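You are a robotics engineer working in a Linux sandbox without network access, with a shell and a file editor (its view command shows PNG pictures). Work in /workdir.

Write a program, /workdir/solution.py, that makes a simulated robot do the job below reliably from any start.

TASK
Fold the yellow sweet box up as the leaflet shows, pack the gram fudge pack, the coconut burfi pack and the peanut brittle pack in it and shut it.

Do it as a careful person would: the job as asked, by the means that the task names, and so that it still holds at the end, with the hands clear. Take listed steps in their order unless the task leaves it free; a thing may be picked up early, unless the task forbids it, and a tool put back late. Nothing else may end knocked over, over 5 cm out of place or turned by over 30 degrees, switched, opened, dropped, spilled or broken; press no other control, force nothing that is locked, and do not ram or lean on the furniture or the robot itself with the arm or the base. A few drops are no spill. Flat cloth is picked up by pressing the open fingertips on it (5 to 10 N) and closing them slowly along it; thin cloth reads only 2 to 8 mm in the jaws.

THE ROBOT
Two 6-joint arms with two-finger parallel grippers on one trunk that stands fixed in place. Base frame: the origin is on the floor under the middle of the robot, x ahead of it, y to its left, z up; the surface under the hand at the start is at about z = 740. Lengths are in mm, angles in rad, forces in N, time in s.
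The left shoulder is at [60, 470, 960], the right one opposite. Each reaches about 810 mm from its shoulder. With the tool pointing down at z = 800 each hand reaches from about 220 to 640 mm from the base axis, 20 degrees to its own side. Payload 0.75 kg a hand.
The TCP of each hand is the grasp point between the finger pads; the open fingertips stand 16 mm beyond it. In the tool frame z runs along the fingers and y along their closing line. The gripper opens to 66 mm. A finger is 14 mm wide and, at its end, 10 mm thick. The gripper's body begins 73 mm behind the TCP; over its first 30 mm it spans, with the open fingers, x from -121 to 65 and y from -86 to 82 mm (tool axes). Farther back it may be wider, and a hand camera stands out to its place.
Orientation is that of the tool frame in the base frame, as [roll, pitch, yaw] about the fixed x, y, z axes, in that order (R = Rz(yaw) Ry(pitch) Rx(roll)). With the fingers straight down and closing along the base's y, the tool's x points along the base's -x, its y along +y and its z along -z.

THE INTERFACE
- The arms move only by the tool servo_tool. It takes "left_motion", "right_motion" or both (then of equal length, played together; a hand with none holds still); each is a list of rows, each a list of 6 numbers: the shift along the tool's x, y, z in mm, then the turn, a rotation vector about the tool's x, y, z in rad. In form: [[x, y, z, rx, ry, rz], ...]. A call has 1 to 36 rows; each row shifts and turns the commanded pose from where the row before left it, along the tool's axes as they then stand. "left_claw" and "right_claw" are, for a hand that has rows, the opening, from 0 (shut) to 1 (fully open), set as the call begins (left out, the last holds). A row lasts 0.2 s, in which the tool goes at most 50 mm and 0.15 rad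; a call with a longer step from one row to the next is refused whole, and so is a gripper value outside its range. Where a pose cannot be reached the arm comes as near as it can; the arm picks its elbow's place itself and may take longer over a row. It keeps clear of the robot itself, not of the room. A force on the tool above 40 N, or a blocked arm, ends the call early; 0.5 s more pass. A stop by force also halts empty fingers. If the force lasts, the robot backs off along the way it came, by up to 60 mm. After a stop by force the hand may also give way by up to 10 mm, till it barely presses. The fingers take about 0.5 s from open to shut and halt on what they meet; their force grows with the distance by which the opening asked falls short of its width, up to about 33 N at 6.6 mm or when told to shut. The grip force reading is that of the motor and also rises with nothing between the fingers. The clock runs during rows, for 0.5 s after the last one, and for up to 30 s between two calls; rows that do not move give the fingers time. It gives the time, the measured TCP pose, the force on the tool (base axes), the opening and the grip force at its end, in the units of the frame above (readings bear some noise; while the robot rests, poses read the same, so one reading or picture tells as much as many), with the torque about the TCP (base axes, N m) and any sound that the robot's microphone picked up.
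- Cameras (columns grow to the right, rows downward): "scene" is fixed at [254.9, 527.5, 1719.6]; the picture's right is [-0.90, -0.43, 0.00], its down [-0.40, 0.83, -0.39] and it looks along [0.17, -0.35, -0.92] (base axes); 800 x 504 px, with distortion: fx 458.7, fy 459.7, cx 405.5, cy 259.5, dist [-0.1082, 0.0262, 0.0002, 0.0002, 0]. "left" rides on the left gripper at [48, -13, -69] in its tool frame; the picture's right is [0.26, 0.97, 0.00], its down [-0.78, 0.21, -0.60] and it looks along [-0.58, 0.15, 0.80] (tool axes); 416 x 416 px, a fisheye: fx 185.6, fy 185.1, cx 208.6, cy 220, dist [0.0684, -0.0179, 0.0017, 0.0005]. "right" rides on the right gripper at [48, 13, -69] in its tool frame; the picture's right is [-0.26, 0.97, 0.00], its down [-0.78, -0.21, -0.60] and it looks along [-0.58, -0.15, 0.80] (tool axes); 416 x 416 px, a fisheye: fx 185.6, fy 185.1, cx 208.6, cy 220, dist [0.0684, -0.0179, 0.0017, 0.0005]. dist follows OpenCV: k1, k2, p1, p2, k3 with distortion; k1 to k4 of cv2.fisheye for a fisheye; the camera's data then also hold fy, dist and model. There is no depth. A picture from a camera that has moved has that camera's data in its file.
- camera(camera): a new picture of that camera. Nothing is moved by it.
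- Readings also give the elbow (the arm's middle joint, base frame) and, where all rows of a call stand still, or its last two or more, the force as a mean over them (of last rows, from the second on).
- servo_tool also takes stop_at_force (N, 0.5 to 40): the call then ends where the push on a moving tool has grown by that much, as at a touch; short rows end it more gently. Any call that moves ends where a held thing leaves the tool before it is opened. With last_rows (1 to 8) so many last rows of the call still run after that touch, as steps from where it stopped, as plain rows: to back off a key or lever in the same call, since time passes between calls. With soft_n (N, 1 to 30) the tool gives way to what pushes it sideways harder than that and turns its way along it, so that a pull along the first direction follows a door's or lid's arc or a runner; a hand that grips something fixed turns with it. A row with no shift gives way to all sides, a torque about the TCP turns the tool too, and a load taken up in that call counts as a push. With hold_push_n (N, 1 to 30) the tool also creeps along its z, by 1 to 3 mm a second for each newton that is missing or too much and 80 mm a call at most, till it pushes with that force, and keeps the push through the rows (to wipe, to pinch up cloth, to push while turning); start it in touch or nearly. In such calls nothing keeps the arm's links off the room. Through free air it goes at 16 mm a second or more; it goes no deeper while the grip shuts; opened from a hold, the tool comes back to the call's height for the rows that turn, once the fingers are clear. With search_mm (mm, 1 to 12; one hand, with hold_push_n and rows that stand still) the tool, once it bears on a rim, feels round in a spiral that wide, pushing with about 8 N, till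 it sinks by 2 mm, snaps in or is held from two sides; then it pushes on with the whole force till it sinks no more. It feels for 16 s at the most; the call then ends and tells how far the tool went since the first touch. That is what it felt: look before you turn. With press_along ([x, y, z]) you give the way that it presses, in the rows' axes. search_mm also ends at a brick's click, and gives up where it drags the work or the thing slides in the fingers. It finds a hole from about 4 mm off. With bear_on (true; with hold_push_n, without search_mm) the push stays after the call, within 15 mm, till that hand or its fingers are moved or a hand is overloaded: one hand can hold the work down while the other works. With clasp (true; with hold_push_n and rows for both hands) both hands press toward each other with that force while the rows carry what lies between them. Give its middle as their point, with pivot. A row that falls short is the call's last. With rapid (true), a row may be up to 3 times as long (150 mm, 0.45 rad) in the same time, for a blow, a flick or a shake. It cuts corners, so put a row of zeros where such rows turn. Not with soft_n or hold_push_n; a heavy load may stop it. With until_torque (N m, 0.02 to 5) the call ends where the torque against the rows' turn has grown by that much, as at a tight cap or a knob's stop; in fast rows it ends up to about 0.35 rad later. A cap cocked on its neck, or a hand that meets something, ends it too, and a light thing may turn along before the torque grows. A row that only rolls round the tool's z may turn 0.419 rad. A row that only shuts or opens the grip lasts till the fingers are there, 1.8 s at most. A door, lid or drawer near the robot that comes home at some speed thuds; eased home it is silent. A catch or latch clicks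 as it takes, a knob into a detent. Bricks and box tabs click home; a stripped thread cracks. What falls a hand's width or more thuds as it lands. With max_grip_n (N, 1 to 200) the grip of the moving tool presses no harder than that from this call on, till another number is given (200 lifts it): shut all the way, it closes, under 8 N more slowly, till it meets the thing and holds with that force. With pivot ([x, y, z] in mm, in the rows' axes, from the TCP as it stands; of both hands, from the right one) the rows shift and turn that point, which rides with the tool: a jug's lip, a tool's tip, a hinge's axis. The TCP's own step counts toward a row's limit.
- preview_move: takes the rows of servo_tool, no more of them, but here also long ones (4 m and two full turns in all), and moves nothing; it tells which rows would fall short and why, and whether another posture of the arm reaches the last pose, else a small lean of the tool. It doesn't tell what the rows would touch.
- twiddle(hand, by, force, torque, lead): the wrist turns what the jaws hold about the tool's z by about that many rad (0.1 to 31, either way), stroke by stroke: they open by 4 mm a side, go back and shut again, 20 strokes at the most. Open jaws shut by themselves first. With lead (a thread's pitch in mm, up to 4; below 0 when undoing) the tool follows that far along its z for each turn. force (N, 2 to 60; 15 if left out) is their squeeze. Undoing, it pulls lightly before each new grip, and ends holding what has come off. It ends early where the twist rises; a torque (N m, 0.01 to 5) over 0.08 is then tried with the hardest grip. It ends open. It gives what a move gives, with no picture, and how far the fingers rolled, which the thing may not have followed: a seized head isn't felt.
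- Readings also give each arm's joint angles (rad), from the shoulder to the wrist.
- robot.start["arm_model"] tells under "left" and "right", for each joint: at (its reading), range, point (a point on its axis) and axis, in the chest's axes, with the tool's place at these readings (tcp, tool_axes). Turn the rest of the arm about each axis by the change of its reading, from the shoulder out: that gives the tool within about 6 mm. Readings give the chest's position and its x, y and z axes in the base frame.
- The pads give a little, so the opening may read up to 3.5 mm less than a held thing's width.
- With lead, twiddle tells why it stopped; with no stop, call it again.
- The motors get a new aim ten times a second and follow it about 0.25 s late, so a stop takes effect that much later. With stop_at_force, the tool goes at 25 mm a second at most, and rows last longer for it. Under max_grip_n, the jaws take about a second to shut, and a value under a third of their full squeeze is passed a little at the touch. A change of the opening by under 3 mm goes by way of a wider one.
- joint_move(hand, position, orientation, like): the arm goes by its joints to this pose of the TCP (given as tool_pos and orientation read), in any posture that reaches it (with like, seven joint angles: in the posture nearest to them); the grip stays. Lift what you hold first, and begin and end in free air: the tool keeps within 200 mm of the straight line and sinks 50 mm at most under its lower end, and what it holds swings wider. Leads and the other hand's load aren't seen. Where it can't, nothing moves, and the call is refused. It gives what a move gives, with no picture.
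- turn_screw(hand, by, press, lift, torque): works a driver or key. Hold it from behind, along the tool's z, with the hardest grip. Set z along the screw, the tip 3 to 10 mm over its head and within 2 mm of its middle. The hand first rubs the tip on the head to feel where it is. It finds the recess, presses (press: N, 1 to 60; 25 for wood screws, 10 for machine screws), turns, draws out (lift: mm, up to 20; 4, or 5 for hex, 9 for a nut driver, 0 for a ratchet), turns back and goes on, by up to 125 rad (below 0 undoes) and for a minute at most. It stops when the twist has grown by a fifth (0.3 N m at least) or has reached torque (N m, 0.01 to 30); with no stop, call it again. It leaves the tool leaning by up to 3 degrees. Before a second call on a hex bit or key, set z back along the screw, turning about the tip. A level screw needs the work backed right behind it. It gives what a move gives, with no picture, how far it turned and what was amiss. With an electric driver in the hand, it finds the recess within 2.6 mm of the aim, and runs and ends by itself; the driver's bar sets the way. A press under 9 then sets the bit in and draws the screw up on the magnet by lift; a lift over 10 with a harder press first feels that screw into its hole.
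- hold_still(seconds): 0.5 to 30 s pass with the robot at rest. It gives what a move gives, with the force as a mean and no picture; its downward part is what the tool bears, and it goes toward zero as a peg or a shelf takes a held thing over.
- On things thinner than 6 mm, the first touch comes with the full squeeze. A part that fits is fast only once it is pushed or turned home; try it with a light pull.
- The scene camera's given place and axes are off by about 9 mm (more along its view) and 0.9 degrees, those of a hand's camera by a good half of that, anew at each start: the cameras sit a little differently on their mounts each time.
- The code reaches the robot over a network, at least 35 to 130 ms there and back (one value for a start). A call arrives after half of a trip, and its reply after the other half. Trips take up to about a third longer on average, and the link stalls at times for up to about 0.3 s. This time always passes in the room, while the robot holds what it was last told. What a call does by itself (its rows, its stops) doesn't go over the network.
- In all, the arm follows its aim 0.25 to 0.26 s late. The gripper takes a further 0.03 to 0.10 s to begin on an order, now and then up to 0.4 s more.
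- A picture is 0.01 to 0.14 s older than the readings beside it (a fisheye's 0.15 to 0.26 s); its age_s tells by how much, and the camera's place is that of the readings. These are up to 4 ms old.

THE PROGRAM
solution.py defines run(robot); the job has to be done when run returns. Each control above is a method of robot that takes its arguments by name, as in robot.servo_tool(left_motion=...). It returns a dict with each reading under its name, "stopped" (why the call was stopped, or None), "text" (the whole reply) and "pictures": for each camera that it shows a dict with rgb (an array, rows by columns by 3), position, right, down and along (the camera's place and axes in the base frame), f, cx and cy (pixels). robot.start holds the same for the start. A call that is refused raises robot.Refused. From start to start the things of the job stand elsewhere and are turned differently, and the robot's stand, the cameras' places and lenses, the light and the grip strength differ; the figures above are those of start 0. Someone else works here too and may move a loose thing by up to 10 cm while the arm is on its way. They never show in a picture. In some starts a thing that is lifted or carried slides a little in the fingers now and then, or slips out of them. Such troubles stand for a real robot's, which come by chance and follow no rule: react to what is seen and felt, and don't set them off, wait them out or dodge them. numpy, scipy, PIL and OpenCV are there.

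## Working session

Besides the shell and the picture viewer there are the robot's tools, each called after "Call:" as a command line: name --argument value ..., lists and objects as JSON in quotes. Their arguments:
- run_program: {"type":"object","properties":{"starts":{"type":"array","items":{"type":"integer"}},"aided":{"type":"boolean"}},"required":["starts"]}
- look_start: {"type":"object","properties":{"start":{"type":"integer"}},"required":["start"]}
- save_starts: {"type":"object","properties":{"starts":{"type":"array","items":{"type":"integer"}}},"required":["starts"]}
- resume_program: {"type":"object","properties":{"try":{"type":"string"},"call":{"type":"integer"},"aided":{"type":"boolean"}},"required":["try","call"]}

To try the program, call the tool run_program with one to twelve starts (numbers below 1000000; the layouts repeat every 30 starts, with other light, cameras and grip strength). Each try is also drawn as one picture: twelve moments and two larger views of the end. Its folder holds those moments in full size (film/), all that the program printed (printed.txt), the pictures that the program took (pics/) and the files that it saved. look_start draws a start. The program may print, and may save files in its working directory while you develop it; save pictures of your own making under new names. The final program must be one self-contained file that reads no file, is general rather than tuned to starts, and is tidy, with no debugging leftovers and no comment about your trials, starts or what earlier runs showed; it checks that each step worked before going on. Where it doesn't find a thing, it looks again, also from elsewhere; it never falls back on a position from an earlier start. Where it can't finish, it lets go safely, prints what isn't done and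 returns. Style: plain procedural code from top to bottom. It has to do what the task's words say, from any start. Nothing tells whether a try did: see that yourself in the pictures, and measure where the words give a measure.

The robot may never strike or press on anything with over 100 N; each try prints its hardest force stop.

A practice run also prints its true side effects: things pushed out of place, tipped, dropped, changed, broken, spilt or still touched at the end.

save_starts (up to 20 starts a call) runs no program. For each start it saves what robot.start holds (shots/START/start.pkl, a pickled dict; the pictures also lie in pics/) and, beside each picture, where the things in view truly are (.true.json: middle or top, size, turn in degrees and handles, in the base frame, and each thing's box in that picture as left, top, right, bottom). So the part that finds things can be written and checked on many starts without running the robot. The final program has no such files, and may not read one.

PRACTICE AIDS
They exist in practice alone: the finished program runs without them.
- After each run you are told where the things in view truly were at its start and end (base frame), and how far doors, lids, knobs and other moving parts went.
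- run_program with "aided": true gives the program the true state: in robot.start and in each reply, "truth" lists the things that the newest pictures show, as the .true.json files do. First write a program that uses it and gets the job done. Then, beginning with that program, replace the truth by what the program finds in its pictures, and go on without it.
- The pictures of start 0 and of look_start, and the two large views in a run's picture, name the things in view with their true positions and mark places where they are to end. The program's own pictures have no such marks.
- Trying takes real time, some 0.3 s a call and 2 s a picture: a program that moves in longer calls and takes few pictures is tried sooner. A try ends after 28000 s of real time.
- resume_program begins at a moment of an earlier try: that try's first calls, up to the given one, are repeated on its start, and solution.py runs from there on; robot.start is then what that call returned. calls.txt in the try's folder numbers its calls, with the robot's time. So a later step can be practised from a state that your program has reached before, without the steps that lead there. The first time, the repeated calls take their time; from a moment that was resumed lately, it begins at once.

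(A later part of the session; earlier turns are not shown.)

```bash
cd /workdir; cat src/h_job.py src/g_pack.py
```

```text
# ---------------------------------------------------------------- where to work

FLAP_SPOT = (225, 0)
RIGHT_SPOTS = ((220, 40), (215, -30), (140, 45), (125, 105), (125, -95))
HOME = flat_pose(400, 340, -65)


def footprint(box, **folds):
    """Points on the outline of the parts of the box that are low enough to touch the tray."""
    points = placed(panel_poses(box, [folds.get(name, world["fold"][name]) for name in CREASES]), *RIM)
    return points[points[:, 2] < TABLE + 25]


def tray_gap(points):
    """How far these points stay from the tray, which reaches a little beyond the packs as they first lay."""
    return min((np.abs(apply(inverse(pack), points)[:, :2]) - (70, 45)).max(1).min() for pack in world["tray"])


def room_round(box, **folds):
    """How far the box stays from tray, basket and leaflet, under whose edge the flat card may slip a little."""
    points = footprint(box, **folds)
    return min(tray_gap(points), leaflet_gap(points) + 10, world["basket"] - points[:, 1].max())


def plan_places():
    """The places for raising the back wall, the front wall and the first side, clear of the tray and in reach."""
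    def trouble(box, **folds):
        stretch = distance_from("right", apply(box, (*FLAP_SPOT, 0)))
        crowding = apply(box, (-330, 0, 0))[1] - world["basket"]
        return 3 * max(0, 8 - room_round(box, **folds)) + 2 * max(0, stretch - 700) + 0.5 * max(0, crowding)

    def far_cost(box):
        return trouble(box, back=90) + 0.4 * abs(yaw_of(box) + 87) + 0.05 * abs(box[1, 3] - 310)

    def near_cost(box):
        detour = np.linalg.norm(box[:2, 3] - (max(328, world["edge"] + 40), far[1, 3]))
        return trouble(box) + sum(trouble(b, back=90) for b in between(box, far, 3)) + 0.05 * detour

    ys = range(245, 400, 5)
    far = min((flat_pose(min(max(353 - yaw, world["edge"] + 158), 458), y, yaw)
               for y in ys for yaw in range(-87, -112, -4)), key=far_cost)
    near = min((flat_pose(x, y, -87) for x in (312, 320, 328, 338) for y in ys), key=near_cost)
    return near, far, flat_pose(min(460, 670 + 2 * yaw_of(far)), far[1, 3], yaw_of(far))


def turned_place():
    """A place for the box turned round, with its finished side in reach of the right hand."""
    def cost(box):
        return (3 * max(0, 14 - tray_gap(footprint(box))) + 500 * max(0, 0.06 - room_in_joints("right", [corner_hold(box)]))
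                + max(0, world["edge"] + 55 - box[0, 3]) + 0.1 * np.linalg.norm(box[:2, 3] - (360, 210)))

    return min((flat_pose(x, y, 65) for x in range(330, 371, 5) for y in range(200, 281, 5)), key=cost)


def free_spots():
    """Spots on the table, clear of tray and box, that both hands reach; the best come first."""
    def cost(spot):
        to_box = np.linalg.norm(footprint(world["box"])[:, :2] - spot, axis=1).min()
        return (3 * max(0, 65 - tray_gap([(*spot, TABLE)])) + max(0, 115 - to_box)
                + 0.3 * max(distance_from("left", spot) + 120, distance_from("right", spot)))

    xs = range(int(max(320, world["edge"] + 60)), 500, 20)
    return sorted(((x, y) for x in xs for y in range(-20, 200, 20)), key=cost)[:10]


def is_at(goal, tolerance=(12, 12, 5)):
    return np.all(np.abs([*(world["box"] - goal)[:2, 3], wrap(yaw_of(world["box"]) - yaw_of(goal))]) < tolerance)


def slide_toward(goal):
    """Slides the box toward a place with both hands, as far as the right one reaches.

    Where that is not far, the left hand alone first shifts the box."""
    def plan(box, margin=0):
        """How many tenths of the way both hands can go, and with which spot under the right one."""
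        way = [box] + between(box, goal, 10)
        clear = [room_round(b) > least_room for b in way]

        def tenths(spot):
            points = [apply(b, (*spot, CARD)) for b in way]
            good = [free and p[0] > 303 + spare and room_in_joints("right", [pressing_pose("right", p)]) > spare / 600
                    for free, p, spare in zip(clear, points, np.linspace(margin, 0, 11))]
            return (good + [False]).index(False) - 1

        spot = max(RIGHT_SPOTS if flat else RIGHT_SPOTS[:2], key=tenths)
        return tenths(spot), spot, way

    let_go_of_box()
    here, flat = world["box"], angle("back") < 30
    least_room = min(0, room_round(goal), room_round(here)) - 6
    count, spot, way = plan(here)
    left_spot = (0, 190) if flat else (-228, 36)
    if count < 7:
        shifts = [pose((x - here[0, 3], y - here[1, 3], 0)) @ here
                  for x in goal[0, 3] + np.arange(-20, 81, 20) for y in range(200, 420, 20)]
        shifted = max(shifts, key=lambda b: plan(b, 12)[0] - np.linalg.norm((b - here)[:2, 3]) / 100)
        if count < 2 or plan(shifted, 12)[0] > count + 2:
            pin("left", left_spot, 8)
            slide(["left"], shifted)
            return observe()
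    pin("right", spot, 8)
    pin("left", left_spot, 8)
    slide(HANDS, way[count])
    return observe()


def let_go_of_box():
    if world["push"]["right"].any():
        let_up("right", 30)


def hold_box():
    """Makes sure that the right hand holds the box down: by the flat right side, or later by the finished corner."""
    for _ in range(3):
        if facing() > 0:
            goal, tolerance = pressing_pose("right", apply(world["box"], (*FLAP_SPOT, CARD))), 22
        else:
            goal, tolerance = corner_hold(world["box"]), 13
        if world["push"]["right"].any() and np.linalg.norm((true_pose("right") - goal)[:3, 3]) < tolerance:
            return
        let_go_of_box()
        if facing() > 0:
            pin("right", FLAP_SPOT, 17, OPENING)
        else:
            hold_corner()
        observe()


# ---------------------------------------------------------------- the job

def repeat(action, until, tries=3, held=True):
    """Does something until it has worked. Returns whether it has."""
    for _ in range(tries):
        if held and not until():
            hold_box()
        if until():
            return True
        action()
    return until()


def require(worked, complaint):
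    if not worked:
        raise Trouble(complaint)


def move_box(goal, tolerance):
    repeat(lambda: slide_toward(goal), lambda: is_at(goal, tolerance), 9, held=False)
    require(is_at(goal, 2 * np.array(tolerance)), "the box could not be slid to where the hands reach it")


def turn_box(goal, turn):
    let_go_of_box()
    park("right")
    start = yaw_of(world["box"])
    require(repeat(lambda: carry_box(goal, turn - wrap(yaw_of(world["box"]) - start - turn / 2) - turn / 2),
                   lambda: is_at(goal, (14, 14, 8)), 4, held=False), "the box could not be turned round")


def raise_walls():
    near, far, farther = plan_places()
    move_box(near, (12, 12, 5))
    for _ in range(4):
        if angle("back") < 15:
            repeat(lift_wing, lambda: angle("wing") > 30, 4)
            require(angle("wing") > 20, "the lid could not be lifted off the table")
        if repeat(overfold_back_wall, lambda: angle("back") > 85, 1):
            break
    require(angle("back") > 76, "the back wall does not stay up")
    for onward in (0, 0, 12, 12, 20):
        move_box(pose((min(onward, 464 - far[0, 3]), 0, 0)) @ far, (10 if angle("front") < 30 else 25, 14, 7))
        repeat(lift_front_wall, lambda: angle("front") > 7, 1)
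        if angle("front") > 7 and repeat(overfold_front_wall, lambda: angle("front") > 84, 1):
            break
    require(angle("front") > 76, "the front wall does not stay up")
    move_box(farther, (14, 14, 6))


def fold_side():
    """Folds the near side: its ears in, its outer wall up, its inner wall over and down into the slots, and its wing."""
    def stands():
        return angle("outer") > 80

    for ear in ("back ear", "front ear", "back ear"):
        require(repeat(lambda: fold_in(ear), lambda: angle(ear) > 68), f"the {named(ear)} does not stay folded")
    approach = wing_grasp(angle("back"), angle("lid"), angle("wing")) @ pose((0, 0, -75))
    if facing() > 0 and room_in_joints("left", [approach]) > 0.04:
        repeat(nudge_back_wall, lambda: angle("back") > 80, 1)
    clicks = world["clicks"]
    for _ in range(4):
        require(repeat(lift_flap, lambda: flap_point(*flap_angles(), 70.4)[2] > 21, 5), "a side could not be lifted")
        require(repeat(raise_flap, lambda: angle("outer") > 33 and flap_angles()[2] > 60), "a side could not be raised")
        if facing() > 0:
            repeat(nudge_front_wall, lambda: angle("front") > 86, 1)
        repeat(crease_wall_top, stands, 1)
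        if repeat(roll_side, stands, 1):
            for force in (22, 26):
                repeat(lambda: seat_side(force), lambda: force > 22 and (world["clicks"] > clicks or not stands()), 1)
        if stands():
            break
    require(stands(), "a side wall does not stay folded")
    for name in map(named, ("outer", "top", "inner", "front ear", "back ear")):
        world["fold"][name] = 90.0
        world["locked"].add(name)
    repeat(lambda: fold_in("wing", 155), lambda: angle("wing") > 85, 2)


def fold_box():
    survey()
    world["packs"] = find_packs(PACKS)
    world["tray"] = list(world["packs"].values())
    observe()
    raise_walls()
    fold_side()
    turn_box(turned_place(), -180)
    fold_side()
    turn_box(HOME, 180)


def pack_box():
    for name, slot in zip(PACKS, (-1, 1, 0)):
        for _ in range(8):
            if world["packs"][name] is None:
                world["packs"][name] = find_pack(observe(), name, world["box"])
            if world["packs"][name] is None:
                world["packs"].update(find_packs([name]))
            if lies_in_box(world["packs"][name]):
                break
            if not put_in(name, slot):
                bring_nearer(name, free_spots())
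        require(lies_in_box(world["packs"][name]), f"the {name} pack could not be put in the box")


def shut_box():
    for _ in range(4):
        if angle("lid") < 25:
            for wing in ("left wing", "right wing"):
                repeat(lambda: fold_in(wing, 145), lambda: angle(wing) > 85, 2, held=False)
            require(repeat(bend_tuck, lambda: angle("tuck") > 30, held=False), "the tuck flap does not stay bent")
        shut_lid()
        if angle("lid") + angle("back") > 177:
            return
    raise Trouble("the lid does not stay shut")


def clear_hands():
    """Lets go of everything and parks both hands."""
    for hand in HANDS:
        press(hand, (0, 0, 0))
        set_grip(hand, OPENING, max_grip_n=200)
        for clear in (raised(aimed_pose(hand), 90), aimed_pose(hand) @ pose((0, 0, -60))):
            if room_in_joints(hand, between(aimed_pose(hand), clear, 4)) > 0:
                move(hand, clear)
                break
        park(hand)


def run(robot):
    start_arms(robot)
    steps = [("folding the box", fold_box), ("packing it", pack_box), ("shutting it", shut_box)]
    try:
        while steps:
            steps[0][1]()
            steps.pop(0)
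    except (Trouble, robot.Refused) as trouble:
        print(f"Not done: {', '.join(text for text, _ in steps)}, because {trouble}.")
    clear_hands()


# ---------------------------------------------------------------- packing

HOLD = 56.0
PLATFORM_EDGE, PLATFORM_TOP = 202.0, 845.0
HAND_BODY = np.array([(x, s * y, z) for s in (-1, 1) for x, y, z in (
    (20, 86, -73), (-20, 86, -73), (65, 30, -70), (65, 30, -105), (-121, 25, -75), (-121, 25, -130), (30, 35, -200))])


def pack_grasp(tilt=0, shift=22, skew=0, side=0):
    """The tool pose on a pack, in the pack's frame; the hand leans along the pack, and a little across it if it must."""
    axes = rotation(leaning(skew, 90) * np.radians(side)) @ tool_axes(leaning(skew, tilt), leaning(skew + 90, 90))
    return tool_at((shift, 0, -4 + HOLD / 2 * abs(sind(side))), axes, (7, 0, TIP))


def both_ways(pack):
    return pack, pack @ pose(axes=rot_z(np.pi))


def within_reach(hand, grasp, room=0.04):
    """Whether a hand can come to a grasp and leave it, its body clear of platform, box and leaflet."""
    way = [grasp, raised(grasp, 60), *between(grasp, grasp @ pose((0, 0, -90)), 3)]
    body = np.vstack([apply(p, HAND_BODY) for p in way])
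    on_platform = (body[:, 0] < PLATFORM_EDGE) & (body[:, 2] < PLATFORM_TOP)
    in_box = np.all(np.abs(apply(inverse(world["box"]), body)) < (112, 78, 88), axis=1)
    return not np.any(on_platform | in_box) and leaflet_gap(body) > 10 and room_in_joints(hand, way) > room


def upright_ways(pack):
    """The ways round in which the left hand can take a pack upright."""
    return [way for way in both_ways(pack) if within_reach("left", way @ pack_grasp())]


def rest_place(hand):
    """Where a hand waits on its way between the tray and the box."""
    return downward(hand, apply(world["box"], (150, -130, 220)) if hand == "left" else PARK[hand])


def holding(hand):
    return PACK[2] - 6 < gap(hand) < PACK[1] + 6


def take(hand, name, pack, grasp):
    """Goes to a pack, looks where it is by now, takes it and lifts it. Returns whether it is in the jaws."""
    swing(hand, rest_place(hand))
    swing(hand, pack @ grasp @ pose((0, 0, -90)), grip=HOLD + 4)
    world["packs"][name] = seen = find_pack([look(hand)], name, pack)
    if seen is None or np.linalg.norm((seen - pack)[:2, 3]) > 25:
        return False
    goal = max(both_ways(seen), key=lambda p: p[:, 0] @ pack[:, 0]) @ grasp
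    if not within_reach(hand, goal, 0):
        return False
    move(hand, goal @ pose((0, 0, -35)))
    settle(hand)
    if move(hand, goal, step=8):
        set_grip(hand, 0)
    move(hand, raised(goal, 60), step=15, carrying=True)
    world["packs"][name] = None
    return holding(hand)


def plan_handover(name, spots):
    """The hand and the least slanted grasp that can take a pack to a spot where the left hand can take it upright."""
    options = sorted(((tilt / 48 + abs(side) / 4 + abs(skew) / 10 - shift / 24, tilt, shift, skew, side)
                      for tilt in range(0, 49, 6) for shift in (0, -12, -24)
                      for skew in (0, -15, 15) for side in (0, -6, 6, -12, 12)))
    for (_, tilt, shift, skew, side), hand, pack in product(options, HANDS, both_ways(world["packs"][name])):
        grasp, level = pack_grasp(tilt, shift, skew, side), pack_grasp(tilt, shift)
        for spot, turn in product(spots, (0, 25, 45)) if within_reach(hand, pack @ grasp, 0.02) else ():
            there = flat_pose(*spot, heading_from(hand, spot) + turn, TABLE + PACK[2] / 2)
            if within_reach(hand, there @ level, 0.02) and upright_ways(there):
                return hand, pack, grasp, there, there @ level
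    raise Trouble(f"the {name} pack lies out of reach")


def bring_nearer(name, spots):
    hand, pack, grasp, there, release = plan_handover(name, spots)
    if take(hand, name, pack, grasp) and swing(hand, raised(release, 60), carrying=True):
        move(hand, raised(release, 15))
        settle(hand)
        move(hand, release, step=5)
        set_grip(hand, HOLD + 4)
        move(hand, release @ pose((0, 0, -90)))
        world["packs"][name] = there
    swing(hand, rest_place(hand), grip=OPENING)


def in_slot(slot, x, y, height):
    """The tool pose that holds a pack over the box's floor, leaning away from the side wall and the lid."""
    lean = rot_y(np.radians(-15 * slot)) @ rot_z(-np.pi / 2)
    return world["box"] @ pose((x, y, CARD + PACK[2] / 2 + height), lean) @ pack_grasp(-4)


def lower_pack(name, slot):
    """Looks how the pack sits in the jaws and sets it down, with room left for the tuck flap at the front wall."""
    picture = look("left")
    y = np.clip(lengthwise_shift([picture], [pack_colour(picture, name)], true_pose("left") @ inverse(pack_grasp())), -18, 14)
    move("left", in_slot(0, 0, y, 85))
    settle("left")
    move("left", in_slot(slot, 30 * slot, y, 50), in_slot(slot, 47 * slot, y + 3, 28), step=12)
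    settle("left")
    move("left", in_slot(slot, 51 * slot, y + 4, 8 if slot else 17), step=5)
    set_grip("left", PACK[1] + 8)
    move("left", in_slot(slot, 42 * slot, y, 40), in_slot(0, 0, -3, 100), step=12)


def put_in(name, slot):
    """Puts a pack in the box on the left (-1), on the right (1) or between the two. Returns False if it is too far."""
    above = in_slot(0, 0, -3, 100)
    aside = pose(apply(world["box"], (40, -90, 150)), above[:3, :3])
    packs = upright_ways(world["packs"][name])
    if not packs:
        return False
    pack = min(packs, key=lambda p: np.abs(joints_for("left", p @ pack_grasp()) - joints_for("left", above)).max())
    if take("left", name, pack, pack_grasp()):
        swing("left", aside)
        move("left", above)
        if holding("left"):
            lower_pack(name, slot)
        move("left", aside)
    else:
        swing("left", rest_place("left"), grip=OPENING)
    return True


def lies_in_box(pack):
    return pack is not None and np.all(np.abs((inverse(world["box"]) @ pack)[:2, 3]) < (88, 52))


# ---------------------------------------------------------------- shutting

def bend_tuck(peak=105):
    """Takes the tuck flap by its edge and folds it square; the spring left in it will hold the lid shut."""
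    now = angle("tuck")

    def grasp(a):
        return folded(crease("tuck"), a) @ tool_at((48, 0, 0), tool_axes((-1, 0, 0), -UP), (0, 0, 7))

    move("left", raised(aimed_pose("left"), 100))
    swing("left", grasp(now) @ pose((0, 0, -55)), grip=46)
    settle("left")
    move("left", grasp(now), step=8)
    set_grip("left", 0)
    if gap("left") > 0.9:
        move("left", *map(grasp, np.linspace(now, peak, 22)))
        pause(3)
        move("left", *map(grasp, np.linspace(peak, 58, 9)))
    set_grip("left", 46)
    move("left", aimed_pose("left") @ pose((0, 0, -90)))
    observe(tuck=46, lid=3)


def shut_lid(bent=114):
    """One finger bends the tuck flap in, the other lies on the lid, and together they lead both into the box."""
    frame = crease("lid", 0, back=90)
    frame[:3, 3] = crease("lid")[:3, 3]
    start = angle("lid") + angle("back") - 90

    def on_tuck(lid, tuck):
        return apply(folded(folded(np.eye(4), lid) @ pose((119.8, 0, 0)), tuck), (43, 0, -CARD / 2))

    def fork(point, lean, width):
        axes = rot_y(-np.radians(lean)) @ tool_axes((-1, 0, 0), (0, 0, -1))
        return frame @ tool_at(point, axes, (0, -width / 2, TIP))

    closed = fork((CARD / 2, 0, 62 + OPENING + 8), 0, OPENING)
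    if start < 68:
        way = [fork(on_tuck(start, a) + (PAD * max(0, cosd(a)), 0, 0), 0, OPENING)
               for a in np.linspace(angle("tuck"), bent, 12)]
        move("left", raised(aimed_pose("left"), 80))
        swing("left", raised(way[0], 45), grip=OPENING)
        move("left", raised(way[0], 15))
        settle("left")
        move("left", *way, step=6)
        for lid in np.linspace(start, 72, 9):
            lean = np.interp(lid, (min(start, 50), 58, 72), (0, 20, 30))
            point = on_tuck(lid, bent)
            width = (apply(inverse(folded(np.eye(4), lid)), point)[2] + CARD / 2) / cosd(lid - lean)
            move("left", fork(point, lean, width), grip=width, step=8)
    else:
        swing("left", raised(closed, 70), grip=OPENING)
    move("left", raised(closed, 12), grip=OPENING, step=6)
    move("left", raised(closed, -3), step=4)
    press("left", -4 * UP, (0, OPENING / 2, TIP))
    pause(10)
    let_up("left", 90)
    observe(lid=90, tuck=90)
```

```bash
cd /workdir; cat src/b_cam.py src/c_survey.py
```

```text
# ---------------------------------------------------------------- cameras

def given_camera(picture):
    axes = np.column_stack([picture["right"], picture["down"], picture["along"]])
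    return pose(picture["position"], Rotation.from_matrix(axes).as_matrix())


def project(picture, camera, points):
    q = (np.asarray(points, float) - camera[:3, 3]) @ camera[:3, :3]
    k = picture["dist"]
    if picture["model"] == "fisheye":
        radius = np.hypot(q[..., 0], q[..., 1]) + 1e-9
        t = np.minimum(np.arctan2(radius, q[..., 2]), 1.7)
        scale = t * (1 + t ** 2 * (k[0] + t ** 2 * (k[1] + t ** 2 * (k[2] + t ** 2 * k[3])))) / radius
        x, y = q[..., 0] * scale, q[..., 1] * scale
    else:
        depth = np.maximum(q[..., 2], 1e-3)
        a, b = q[..., 0] / depth, q[..., 1] / depth
        r2 = np.minimum(a * a + b * b, 3.0)
        scale = 1 + r2 * (k[0] + r2 * (k[1] + r2 * k[4]))
        x = a * scale + 2 * k[2] * a * b + k[3] * (r2 + 2 * a * a)
        y = b * scale + k[2] * (r2 + 2 * b * b) + 2 * k[3] * a * b
    return np.stack([picture["f"] * x + picture["cx"], picture["fy"] * y + picture["cy"]], -1)


def sample(image, pixels):
    return map_coordinates(image, [pixels[..., 1], pixels[..., 0]], order=1)


def yellowness(rgb):
    """About 1 on the card and 0 on the table, whatever the light."""
    red, green, blue = np.moveaxis(rgb, -1, 0)
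    return np.clip(7 * (2 * green - red - blue) / (red + green + blue + 20), 0, 1) * (green < 1.12 * red)


def card_votes(rgb):
    """1 on the card, -1 on what is clearly not card, 0 on the dark robot."""
    return np.where(yellowness(rgb) > 0.45, 1, np.where(rgb.max(-1) > 80, -1, 0)).astype(np.float32)


def prepare(picture, name):
    """Adds to a picture what the searches need, and the arms' readings at that moment."""
    rgb = cv2.GaussianBlur(picture["rgb"].astype(np.float32), (0, 0), 0.7)
    return dict(picture, name=name, smooth=rgb, bright=rgb.max(-1), yellow=yellowness(rgb),
                joints={h: read_joints(h) for h in HANDS})


def look(name):
    if name in HANDS:
        pause(0.5)
    return prepare(world["robot"].camera(camera=name)["pictures"][name], name)


def camera_of(picture):
    name = picture["name"]
    if name == "scene":
        return world["mount"][name]
    return forward(name, picture["joints"][name] + world["offset"][name]) @ world["mount"][name]


def nudged(p, change):
    return pose(p[:3, 3] + change[:3], rotation(change[3:6]) @ p[:3, :3])


def image_normals(picture, camera, points, tangents, outward):
    """The pixels of edge points and the edges' outward normals in the picture."""
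    pixels = project(picture, camera, points)
    along = project(picture, camera, points + 0.5 * tangents) - pixels
    normals = np.stack([along[:, 1], -along[:, 0]], -1) / (np.linalg.norm(along, axis=1, keepdims=True) + 1e-9)
    sign = ((project(picture, camera, points + 0.5 * outward) - pixels) * normals).sum(1)
    return pixels, normals * np.where(sign < 0, -1, 1)[:, None]


def peaks(response, places):
    """The place and height of each row's maximum, and whether it is a true peak."""
    k = np.clip(response.argmax(1), 1, response.shape[1] - 2)
    a, b, c = (response[np.arange(len(k)), k + d] for d in (-1, 0, 1))
    shift = np.clip(0.5 * (a - c) / (a - 2 * b + c - 1e-9), -1, 1) * (places[1] - places[0])
    return places[k] + shift, b, (b >= a) & (b >= c) & (a > 0) & (c > 0)


def top_view(picture, image, xs, ys, height=TABLE):
    """An image made from a picture, resampled on a level grid; rows follow xs and columns ys."""
    grid = np.stack(np.meshgrid(xs, ys, [height], indexing="ij"), -1)[:, :, 0]
    pixels = project(picture, camera_of(picture), grid).astype(np.float32)
    return cv2.remap(image, pixels[..., 0], pixels[..., 1], cv2.INTER_LINEAR)


def match_shape(view, xs, ys, corners, yaws):
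    """The x, y and yaw at which a flat shape best covers the high values of a top view, and a score up to 1."""
    cell = xs[1] - xs[0]
    half, best = int(np.linalg.norm(corners, axis=1).max() / cell) + 5, (0, 0, 0, -1)
    for yaw in yaws:
        turned = corners @ rot_z(np.radians(yaw))[:2, :2].T / cell + half
        shape = cv2.fillPoly(np.zeros((2 * half + 1, 2 * half + 1), np.float32),
                             [np.round(turned[:, ::-1]).astype(np.int32)], 1)
        template = 2 * shape - cv2.dilate(shape, np.ones((9, 9)))
        scores = cv2.matchTemplate(np.pad(view, half), template, cv2.TM_CCORR) / shape.sum()
        row, column = np.unravel_index(scores.argmax(), scores.shape)
        best = max(best, (xs[row], ys[column], yaw, scores.max()), key=lambda b: b[3])
    return best


def climb(score, state, steps):
    """Changes a state's x, y and yaw in ever smaller steps for as long as the score grows."""
    best = score(state)
    for size in steps:
        moves = [sign * size * axis for axis in np.eye(len(state))[:3] * [[1], [1], [0.5]] for sign in (1, -1)]
        for _ in range(15):
            value, k = max((score(state + move), k) for k, move in enumerate(moves))
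            if value <= best:
                break
            best, state = value, state + moves[k]
    return state


# ---------------------------------------------------------------- calibration

CARD = 1.6
HALF_OUTLINE = np.array([
    (10, -133.2), (94, -133.2), (94, -131.7), (128, -129.5), (151.2, -114.5), (151.2, -66), (151.5, -62.2),
    (169.5, -62.2), (169.5, -59), (245.7, -56), (245.7, -44), (247.6, -43), (247.6, -20), (245.7, -19),
    (245.7, 19), (247.6, 20), (247.6, 43), (245.7, 44), (245.7, 56), (169.5, 59), (169.5, 62.2), (151.5, 62.2),
    (151.2, 66), (151.2, 115), (128, 130), (98, 132), (98, 137), (110, 141.5), (126.5, 153.5), (151.9, 185),
    (151.9, 226), (87.5, 249), (87.5, 254), (83.7, 254), (83.7, 300), (79.5, 310.5), (73.5, 316.5), (63, 321.2),
    (0, 321.2)])
OUTLINE = np.vstack([HALF_OUTLINE, HALF_OUTLINE[-2::-1] * [-1, 1]])


def edge_samples(corners, spacing=6.0):
    """Points, tangents and outward normals along a counterclockwise chain of corners."""
    points, tangents = [], []
    for a, b in zip(corners[:-1], corners[1:]):
        length = np.linalg.norm(b - a)
        count = max(1, int((length - 3) / spacing)) if length > 7 else 0
        for i in range(count):
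            tangents.append(np.r_[(b - a) / length, 0])
            points.append(np.r_[a, 0] + tangents[-1] * (1.5 + (length - 3) * (i + 0.5) / count))
    points, tangents = np.reshape(points, (-1, 3)), np.reshape(tangents, (-1, 3))
    return points, tangents, np.cross(tangents, UP)


def outline_edges(picture, camera, box, reach):
    """Finds the flat blank's outline within reach (pixels) of where it is expected."""
    points, tangents, outward = edge_samples(OUTLINE)
    points = points + UP * CARD
    pixels, normals = image_normals(picture, camera, apply(box, points), tangents @ box[:3, :3].T,
                                    outward @ box[:3, :3].T)
    places = np.arange(-reach - 2, reach + 2.01, 0.5)
    scan = pixels[:, None] + normals[:, None] * places[:, None]
    yellow, bright = sample(picture["yellow"], scan), sample(picture["bright"], scan)
    alike = np.minimum(bright[:, :-4], bright[:, 4:]) > 0.5 * np.maximum(bright[:, :-4], bright[:, 4:])
    fall = (yellow[:, :-4] - yellow[:, 4:]) * alike
    shift, height, good = peaks(fall, places[2:-2])
    good &= height > 0.25
    return points[good], (pixels + normals * shift[:, None])[good], normals[good]


def edge_misses(picture, camera, points, pixels, normals):
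    return ((project(picture, camera, points) - pixels) * normals).sum(1)


def camera_on_blank(picture, box, reaches):
    """The camera pose that best lays the blank's outline on the picture, and the edges found."""
    guess, change = camera_of(picture), np.zeros(6)
    scale = np.array([20, 20, 20, 0.07, 0.07, 0.07])
    for reach in reaches:
        points, pixels, normals = outline_edges(picture, nudged(guess, change * scale), box, reach)

        def misses(x):
            return np.r_[edge_misses(picture, nudged(guess, x * scale), apply(box, points), pixels, normals), x]

        change = least_squares(misses, change, loss="cauchy", f_scale=max(0.5, reach / 4)).x
    return (points, pixels, normals), np.abs(misses(change)[:-6])


def finger_edges(hand, opening):
    """Points, tangents and outward directions on the outline of the two fingertips."""
    points, tangents, outward = [], [], []
    for side in (-1, 1):
        far = side * SIDE[hand] > 0
        front, back = np.array([8.56, side * opening / 2, TIP]), np.array([-1.76, side * opening / 2, TIP])
        inside = np.array([3, side * (opening / 2 + 2), 0])
        lines = [(front, unit(back - front), np.linspace(2, 8, 6)),
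                 (back, np.array([-0.099 if far else -0.211, 0, -1]), np.linspace(2, 18, 10)),
                 (front, np.array([0.244 if far else 0.218, side * 0.35, -1]), np.linspace(2, 18, 10))]
        for origin, direction, places in lines:
            for t in places:
                points.append(origin + direction * t)
                tangents.append(direction)
                outward.append(unit(points[-1] - inside))
    return np.array(points), np.array(tangents), np.array(outward)


def find_fingers(picture, mount):
    """Finds the open fingertips in a hand's picture; they show how its camera sits."""
    points, tangents, outward = finger_edges(picture["name"], OPENING)
    normals = image_normals(picture, mount, points, tangents, outward)[1]
    red = picture["smooth"][..., 0]
    shifts = np.stack(np.meshgrid(*[np.arange(-13, 13.1)] * 3), -1).reshape(-1, 3)
    pixels = project(picture, mount, points - shifts[:, None])
    contrast = np.log((sample(red, pixels + 2 * normals) + 25) / (sample(red, pixels - 2 * normals) + 25))
    shift = shifts[np.clip(contrast, -0.5, 0.5).mean(1).argmax()]
    for reach in (4, 2, 2):
        pixels, places = project(picture, mount, points - shift), np.arange(-reach - 1, reach + 1.01, 0.25)
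        scan = sample(red, pixels[:, None] + normals[:, None] * places[:, None])
        rise = scan[:, 8:] - scan[:, :-8]
        weight = np.maximum(rise - 0.5 * rise.max(1, keepdims=True), 0) + 1e-9
        pixels = pixels + normals * ((weight * places[4:-4]).sum(1) / weight.sum(1))[:, None]
        good = rise.max(1) > 12
        shift = least_squares(lambda x: np.r_[edge_misses(picture, mount, points - x, pixels, normals) * good, x / 20],
                              shift, loss="cauchy", f_scale=0.5).x
    return shift, (points[good], pixels[good], normals[good])


def find_blank(pictures):
    """Searches the whole table for the flat blank. Returns x, y, yaw and a score up to 1."""
    xs, ys = np.arange(0, 900, 4.0), np.arange(-250, 800, 4.0)
    votes = sum(top_view(picture, card_votes(picture["smooth"]), xs, ys) for picture in pictures)
    return match_shape(np.clip(votes, -1, 1), xs, ys, OUTLINE, range(-180, 180, 3))


def calibrate(pictures, fingers):
    """Fits the joints' offsets, the cameras' mounts and the blank's place to pictures of the flat blank.

    Returns the camera's name for each picture that fits well."""
    place, mounts = np.array(world["place"]), world["given"]
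    scale = np.r_[[20, 20, 5], [0.035] * 12, ([5] * 3 + [0.007] * 3) * 2, [8] * 3 + [0.012] * 3]

    def adopt(x):
        x = x * scale
        world["place"] = place + x[:3]
        world["offset"] = {"left": x[3:9], "right": x[9:15]}
        world["mount"] = {name: nudged(mounts[name], x[i:i + 6])
                          for name, i in (("left", 15), ("right", 21), ("scene", 27))}
        return flat_pose(*world["place"])

    def misses(x):
        box = adopt(x)
        parts = [edge_misses(p, camera_of(p), apply(box, e[0]), e[1], e[2]) for p, e in views]
        parts += [edge_misses(p, world["mount"][p["name"]], *e) for p, e in fingers]
        return np.concatenate(parts + [x])

    views = []
    for picture in pictures:
        edges, miss = camera_on_blank(picture, flat_pose(*place), (24, 16, 10, 6, 4, 2.5))
        if np.sum(miss < 0.7) > max(35, 0.6 * len(miss)):
            views.append((picture, edges))
    x = least_squares(misses, np.zeros(len(scale)), loss="soft_l1", max_nfev=25).x
    for reach in (4, 2):
        box = adopt(x)
        views = [(p, outline_edges(p, camera_of(p), box, reach)) for p in pictures]
        x = least_squares(misses, x, loss="cauchy", f_scale=0.6, max_nfev=15).x
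    box = adopt(x)
    return [p["name"] for p, e in views if np.sum(np.abs(edge_misses(p, camera_of(p), apply(box, e[0]), *e[1:])) < 1) > 35]


# ---------------------------------------------------------------- looking round

PARK = {"left": (250, 640, 980), "right": (330, -200, 980)}


def downward(hand, position, tilt=0.0):
    """The tool pose at a position with the fingers down, tilted away from the shoulder."""
    heading = heading_from(hand, position)
    return pose(position, tool_axes(leaning(heading, tilt), leaning(heading + 90, 90)))


def heading_from(hand, point):
    return np.degrees(np.arctan2(*(np.asarray(point)[:2] - world["shoulder"][hand][:2])[::-1]))


def distance_from(hand, point):
    return np.linalg.norm(np.asarray(point)[:2] - world["shoulder"][hand][:2])


def park(hand):
    swing(hand, downward(hand, PARK[hand]), grip=OPENING)


def survey_poses(hand, count):
    """Poses that differ widely in every joint and from which the hand's camera sees the blank."""
    middle = apply(flat_pose(*world["place"]), (0, 40, 0))
    low, high = {"left": ((290, -150, 110), (500, 170, 190)), "right": ((280, -330, 120), (450, -60, 190))}[hand]
    random, options = np.random.default_rng(0), []
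    while len(options) < 150:
        position = random.uniform(low, high) + [0, middle[1], TABLE]
        along = leaning(random.uniform(0, 360), random.uniform(0, 40 if hand == "left" else 50))
        p = pose(position, tool_axes(along, leaning(random.uniform(0, 360), 90)))
        q = joints_for(hand, p)
        tool, _, wrist = arm_points(hand, q)
        camera = p @ world["mount"][hand]
        if (np.allclose(tool, p, atol=0.01) and np.all(q > JOINT_LOW + 0.1) and np.all(q < JOINT_HIGH - 0.1)
                and q[4] > 0.3 and abs(q[3]) < 1.1 and abs(q[5]) < 1.9 and 230 < wrist[0] < 580
                and apply(p, (-121, 0, -100))[0] < 570 and unit(middle - camera[:3, 3]) @ camera[:3, 2] > 0.85):
            options.append(q)
    options, chosen = np.array(options), [world["aim"][hand]]
    spread = options.std(0)
    for _ in range(count):
        distances = np.linalg.norm((options[:, None] - np.array(chosen)) / spread, axis=2).min(1)
        chosen.append(options[distances.argmax()])
    return [forward(hand, q) for q in sorted(chosen[1:], key=lambda q: q[5])]


def search_blank(pictures):
    """Finds the flat blank; where these pictures do not show it, looks from above with the left hand."""
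    for position in (None, (380, 330, 1080), (430, 200, 1080)):
        if position:
            swing("left", downward("left", position))
            pictures = [look("left"), look("scene")]
        *place, score = find_blank(pictures)
        if score > 0.6:
            return np.array(place)
    raise Trouble("the flat box was not found")


def table_edge(pictures):
    """The x at which the wooden table begins, or 0 if it reaches up to the robot."""
    xs = np.arange(222, 380, 2.0)
    rgb = np.hstack([top_view(picture, picture["smooth"], xs, np.arange(-100, 560, 6.0)) for picture in pictures])
    brown = np.ma.masked_where((rgb[..., 0] < 60) | (yellowness(rgb) > 0.3), np.log((rgb[..., 0] + 10) / (rgb[..., 2] + 10)))
    step = np.ma.median(brown[5:] - brown[:-5], axis=1).filled(0)
    return xs[step.argmax() + 4] if step.max() > 0.04 else 0.0


def leaflet_foot(pictures):
    """The x at which the white leaflet stands on the table, behind the blank."""
    xs, feet = np.arange(560, 840, 1.0), []
    for picture in pictures:
        blue = np.log(top_view(picture, picture["smooth"], xs, np.arange(20, 380, 4.0))[..., 2] + 10)
        step = np.median(blue[8:] - blue[:-8], axis=1)
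        first = np.argmax(step > 0.5 * step.max())
        if step.max() > 0.35:
            feet.append(xs[first + step[first:first + 12].argmax() + 4])
    return np.median(feet) if feet else np.inf


def leaflet_gap(points):
    """How far these points stay in front of the leaflet, which leans back."""
    return np.min(world["leaflet"] + 0.55 * (points[:, 2] - TABLE) - points[:, 0])


def basket_edge(pictures):
    """The y at which the blue basket begins, on the left of the blank."""
    ys, edges = np.arange(500, 900, 2.0), []
    for picture in pictures:
        red, _, blue = np.moveaxis(top_view(picture, picture["smooth"], np.arange(330, 520, 4.0), ys), -1, 0)
        on_basket = ys[np.mean(blue > 1.5 * red + 8, axis=0) > 0.5]
        if len(on_basket) > 7:
            edges.append(on_basket[0])
    return np.percentile(edges, 20) if edges else np.inf


def survey():
    """Finds the blank, looks at it from many sides and so learns where hands and cameras truly are."""
    start = {name: prepare(picture, name) for name, picture in world["robot"].start["pictures"].items()}
    world["given"] = {h: inverse(read_pose(h)) @ given_camera(start[h]) for h in HANDS}
    world["given"]["scene"] = given_camera(start["scene"])
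    world["mount"], fingers = dict(world["given"]), []
    for hand in HANDS:
        shift, edges = find_fingers(start[hand], world["given"][hand])
        world["mount"][hand] = pose(shift) @ world["given"][hand]
        fingers.append((start[hand], edges))
    for _ in range(3):
        swing("left", downward("left", (370, 380, 1070)))
        pictures = [look("left")]
        play({hand: swing_path(hand, downward(hand, PARK[hand])) for hand in HANDS})
        pictures.append(look("scene"))
        world["place"] = search_blank(pictures)
        for hand, count in (("left", 8), ("right", 6)):
            for p in survey_poses(hand, count):
                swing(hand, p)
                pictures.append(look(hand))
            park(hand)
        if card_has_moved(pictures[1], look("scene")):
            continue
        fits = calibrate(pictures, fingers)
        if all(fits.count(hand) >= 4 for hand in HANDS):
            world["aim"] = {hand: true_joints(hand) for hand in HANDS}
            world.update(box=flat_pose(*world["place"]), fold=dict(FLAT), locked=set(CREASES),
                         edge=table_edge(pictures), leaflet=leaflet_foot(pictures), basket=basket_edge(pictures))
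            return
    raise Trouble("the cameras could not be matched with the flat box")


def card_has_moved(before, after):
    """Whether the card has moved between two pictures of the scene camera."""
    votes = [top_view(p, card_votes(p["smooth"]), np.arange(100, 800, 3.0), np.arange(-100, 700, 3.0)) for p in (before, after)]
    return np.sum(cv2.erode(np.uint8(votes[0] * votes[1] < -0.9), np.ones((2, 2)))) > 60
```

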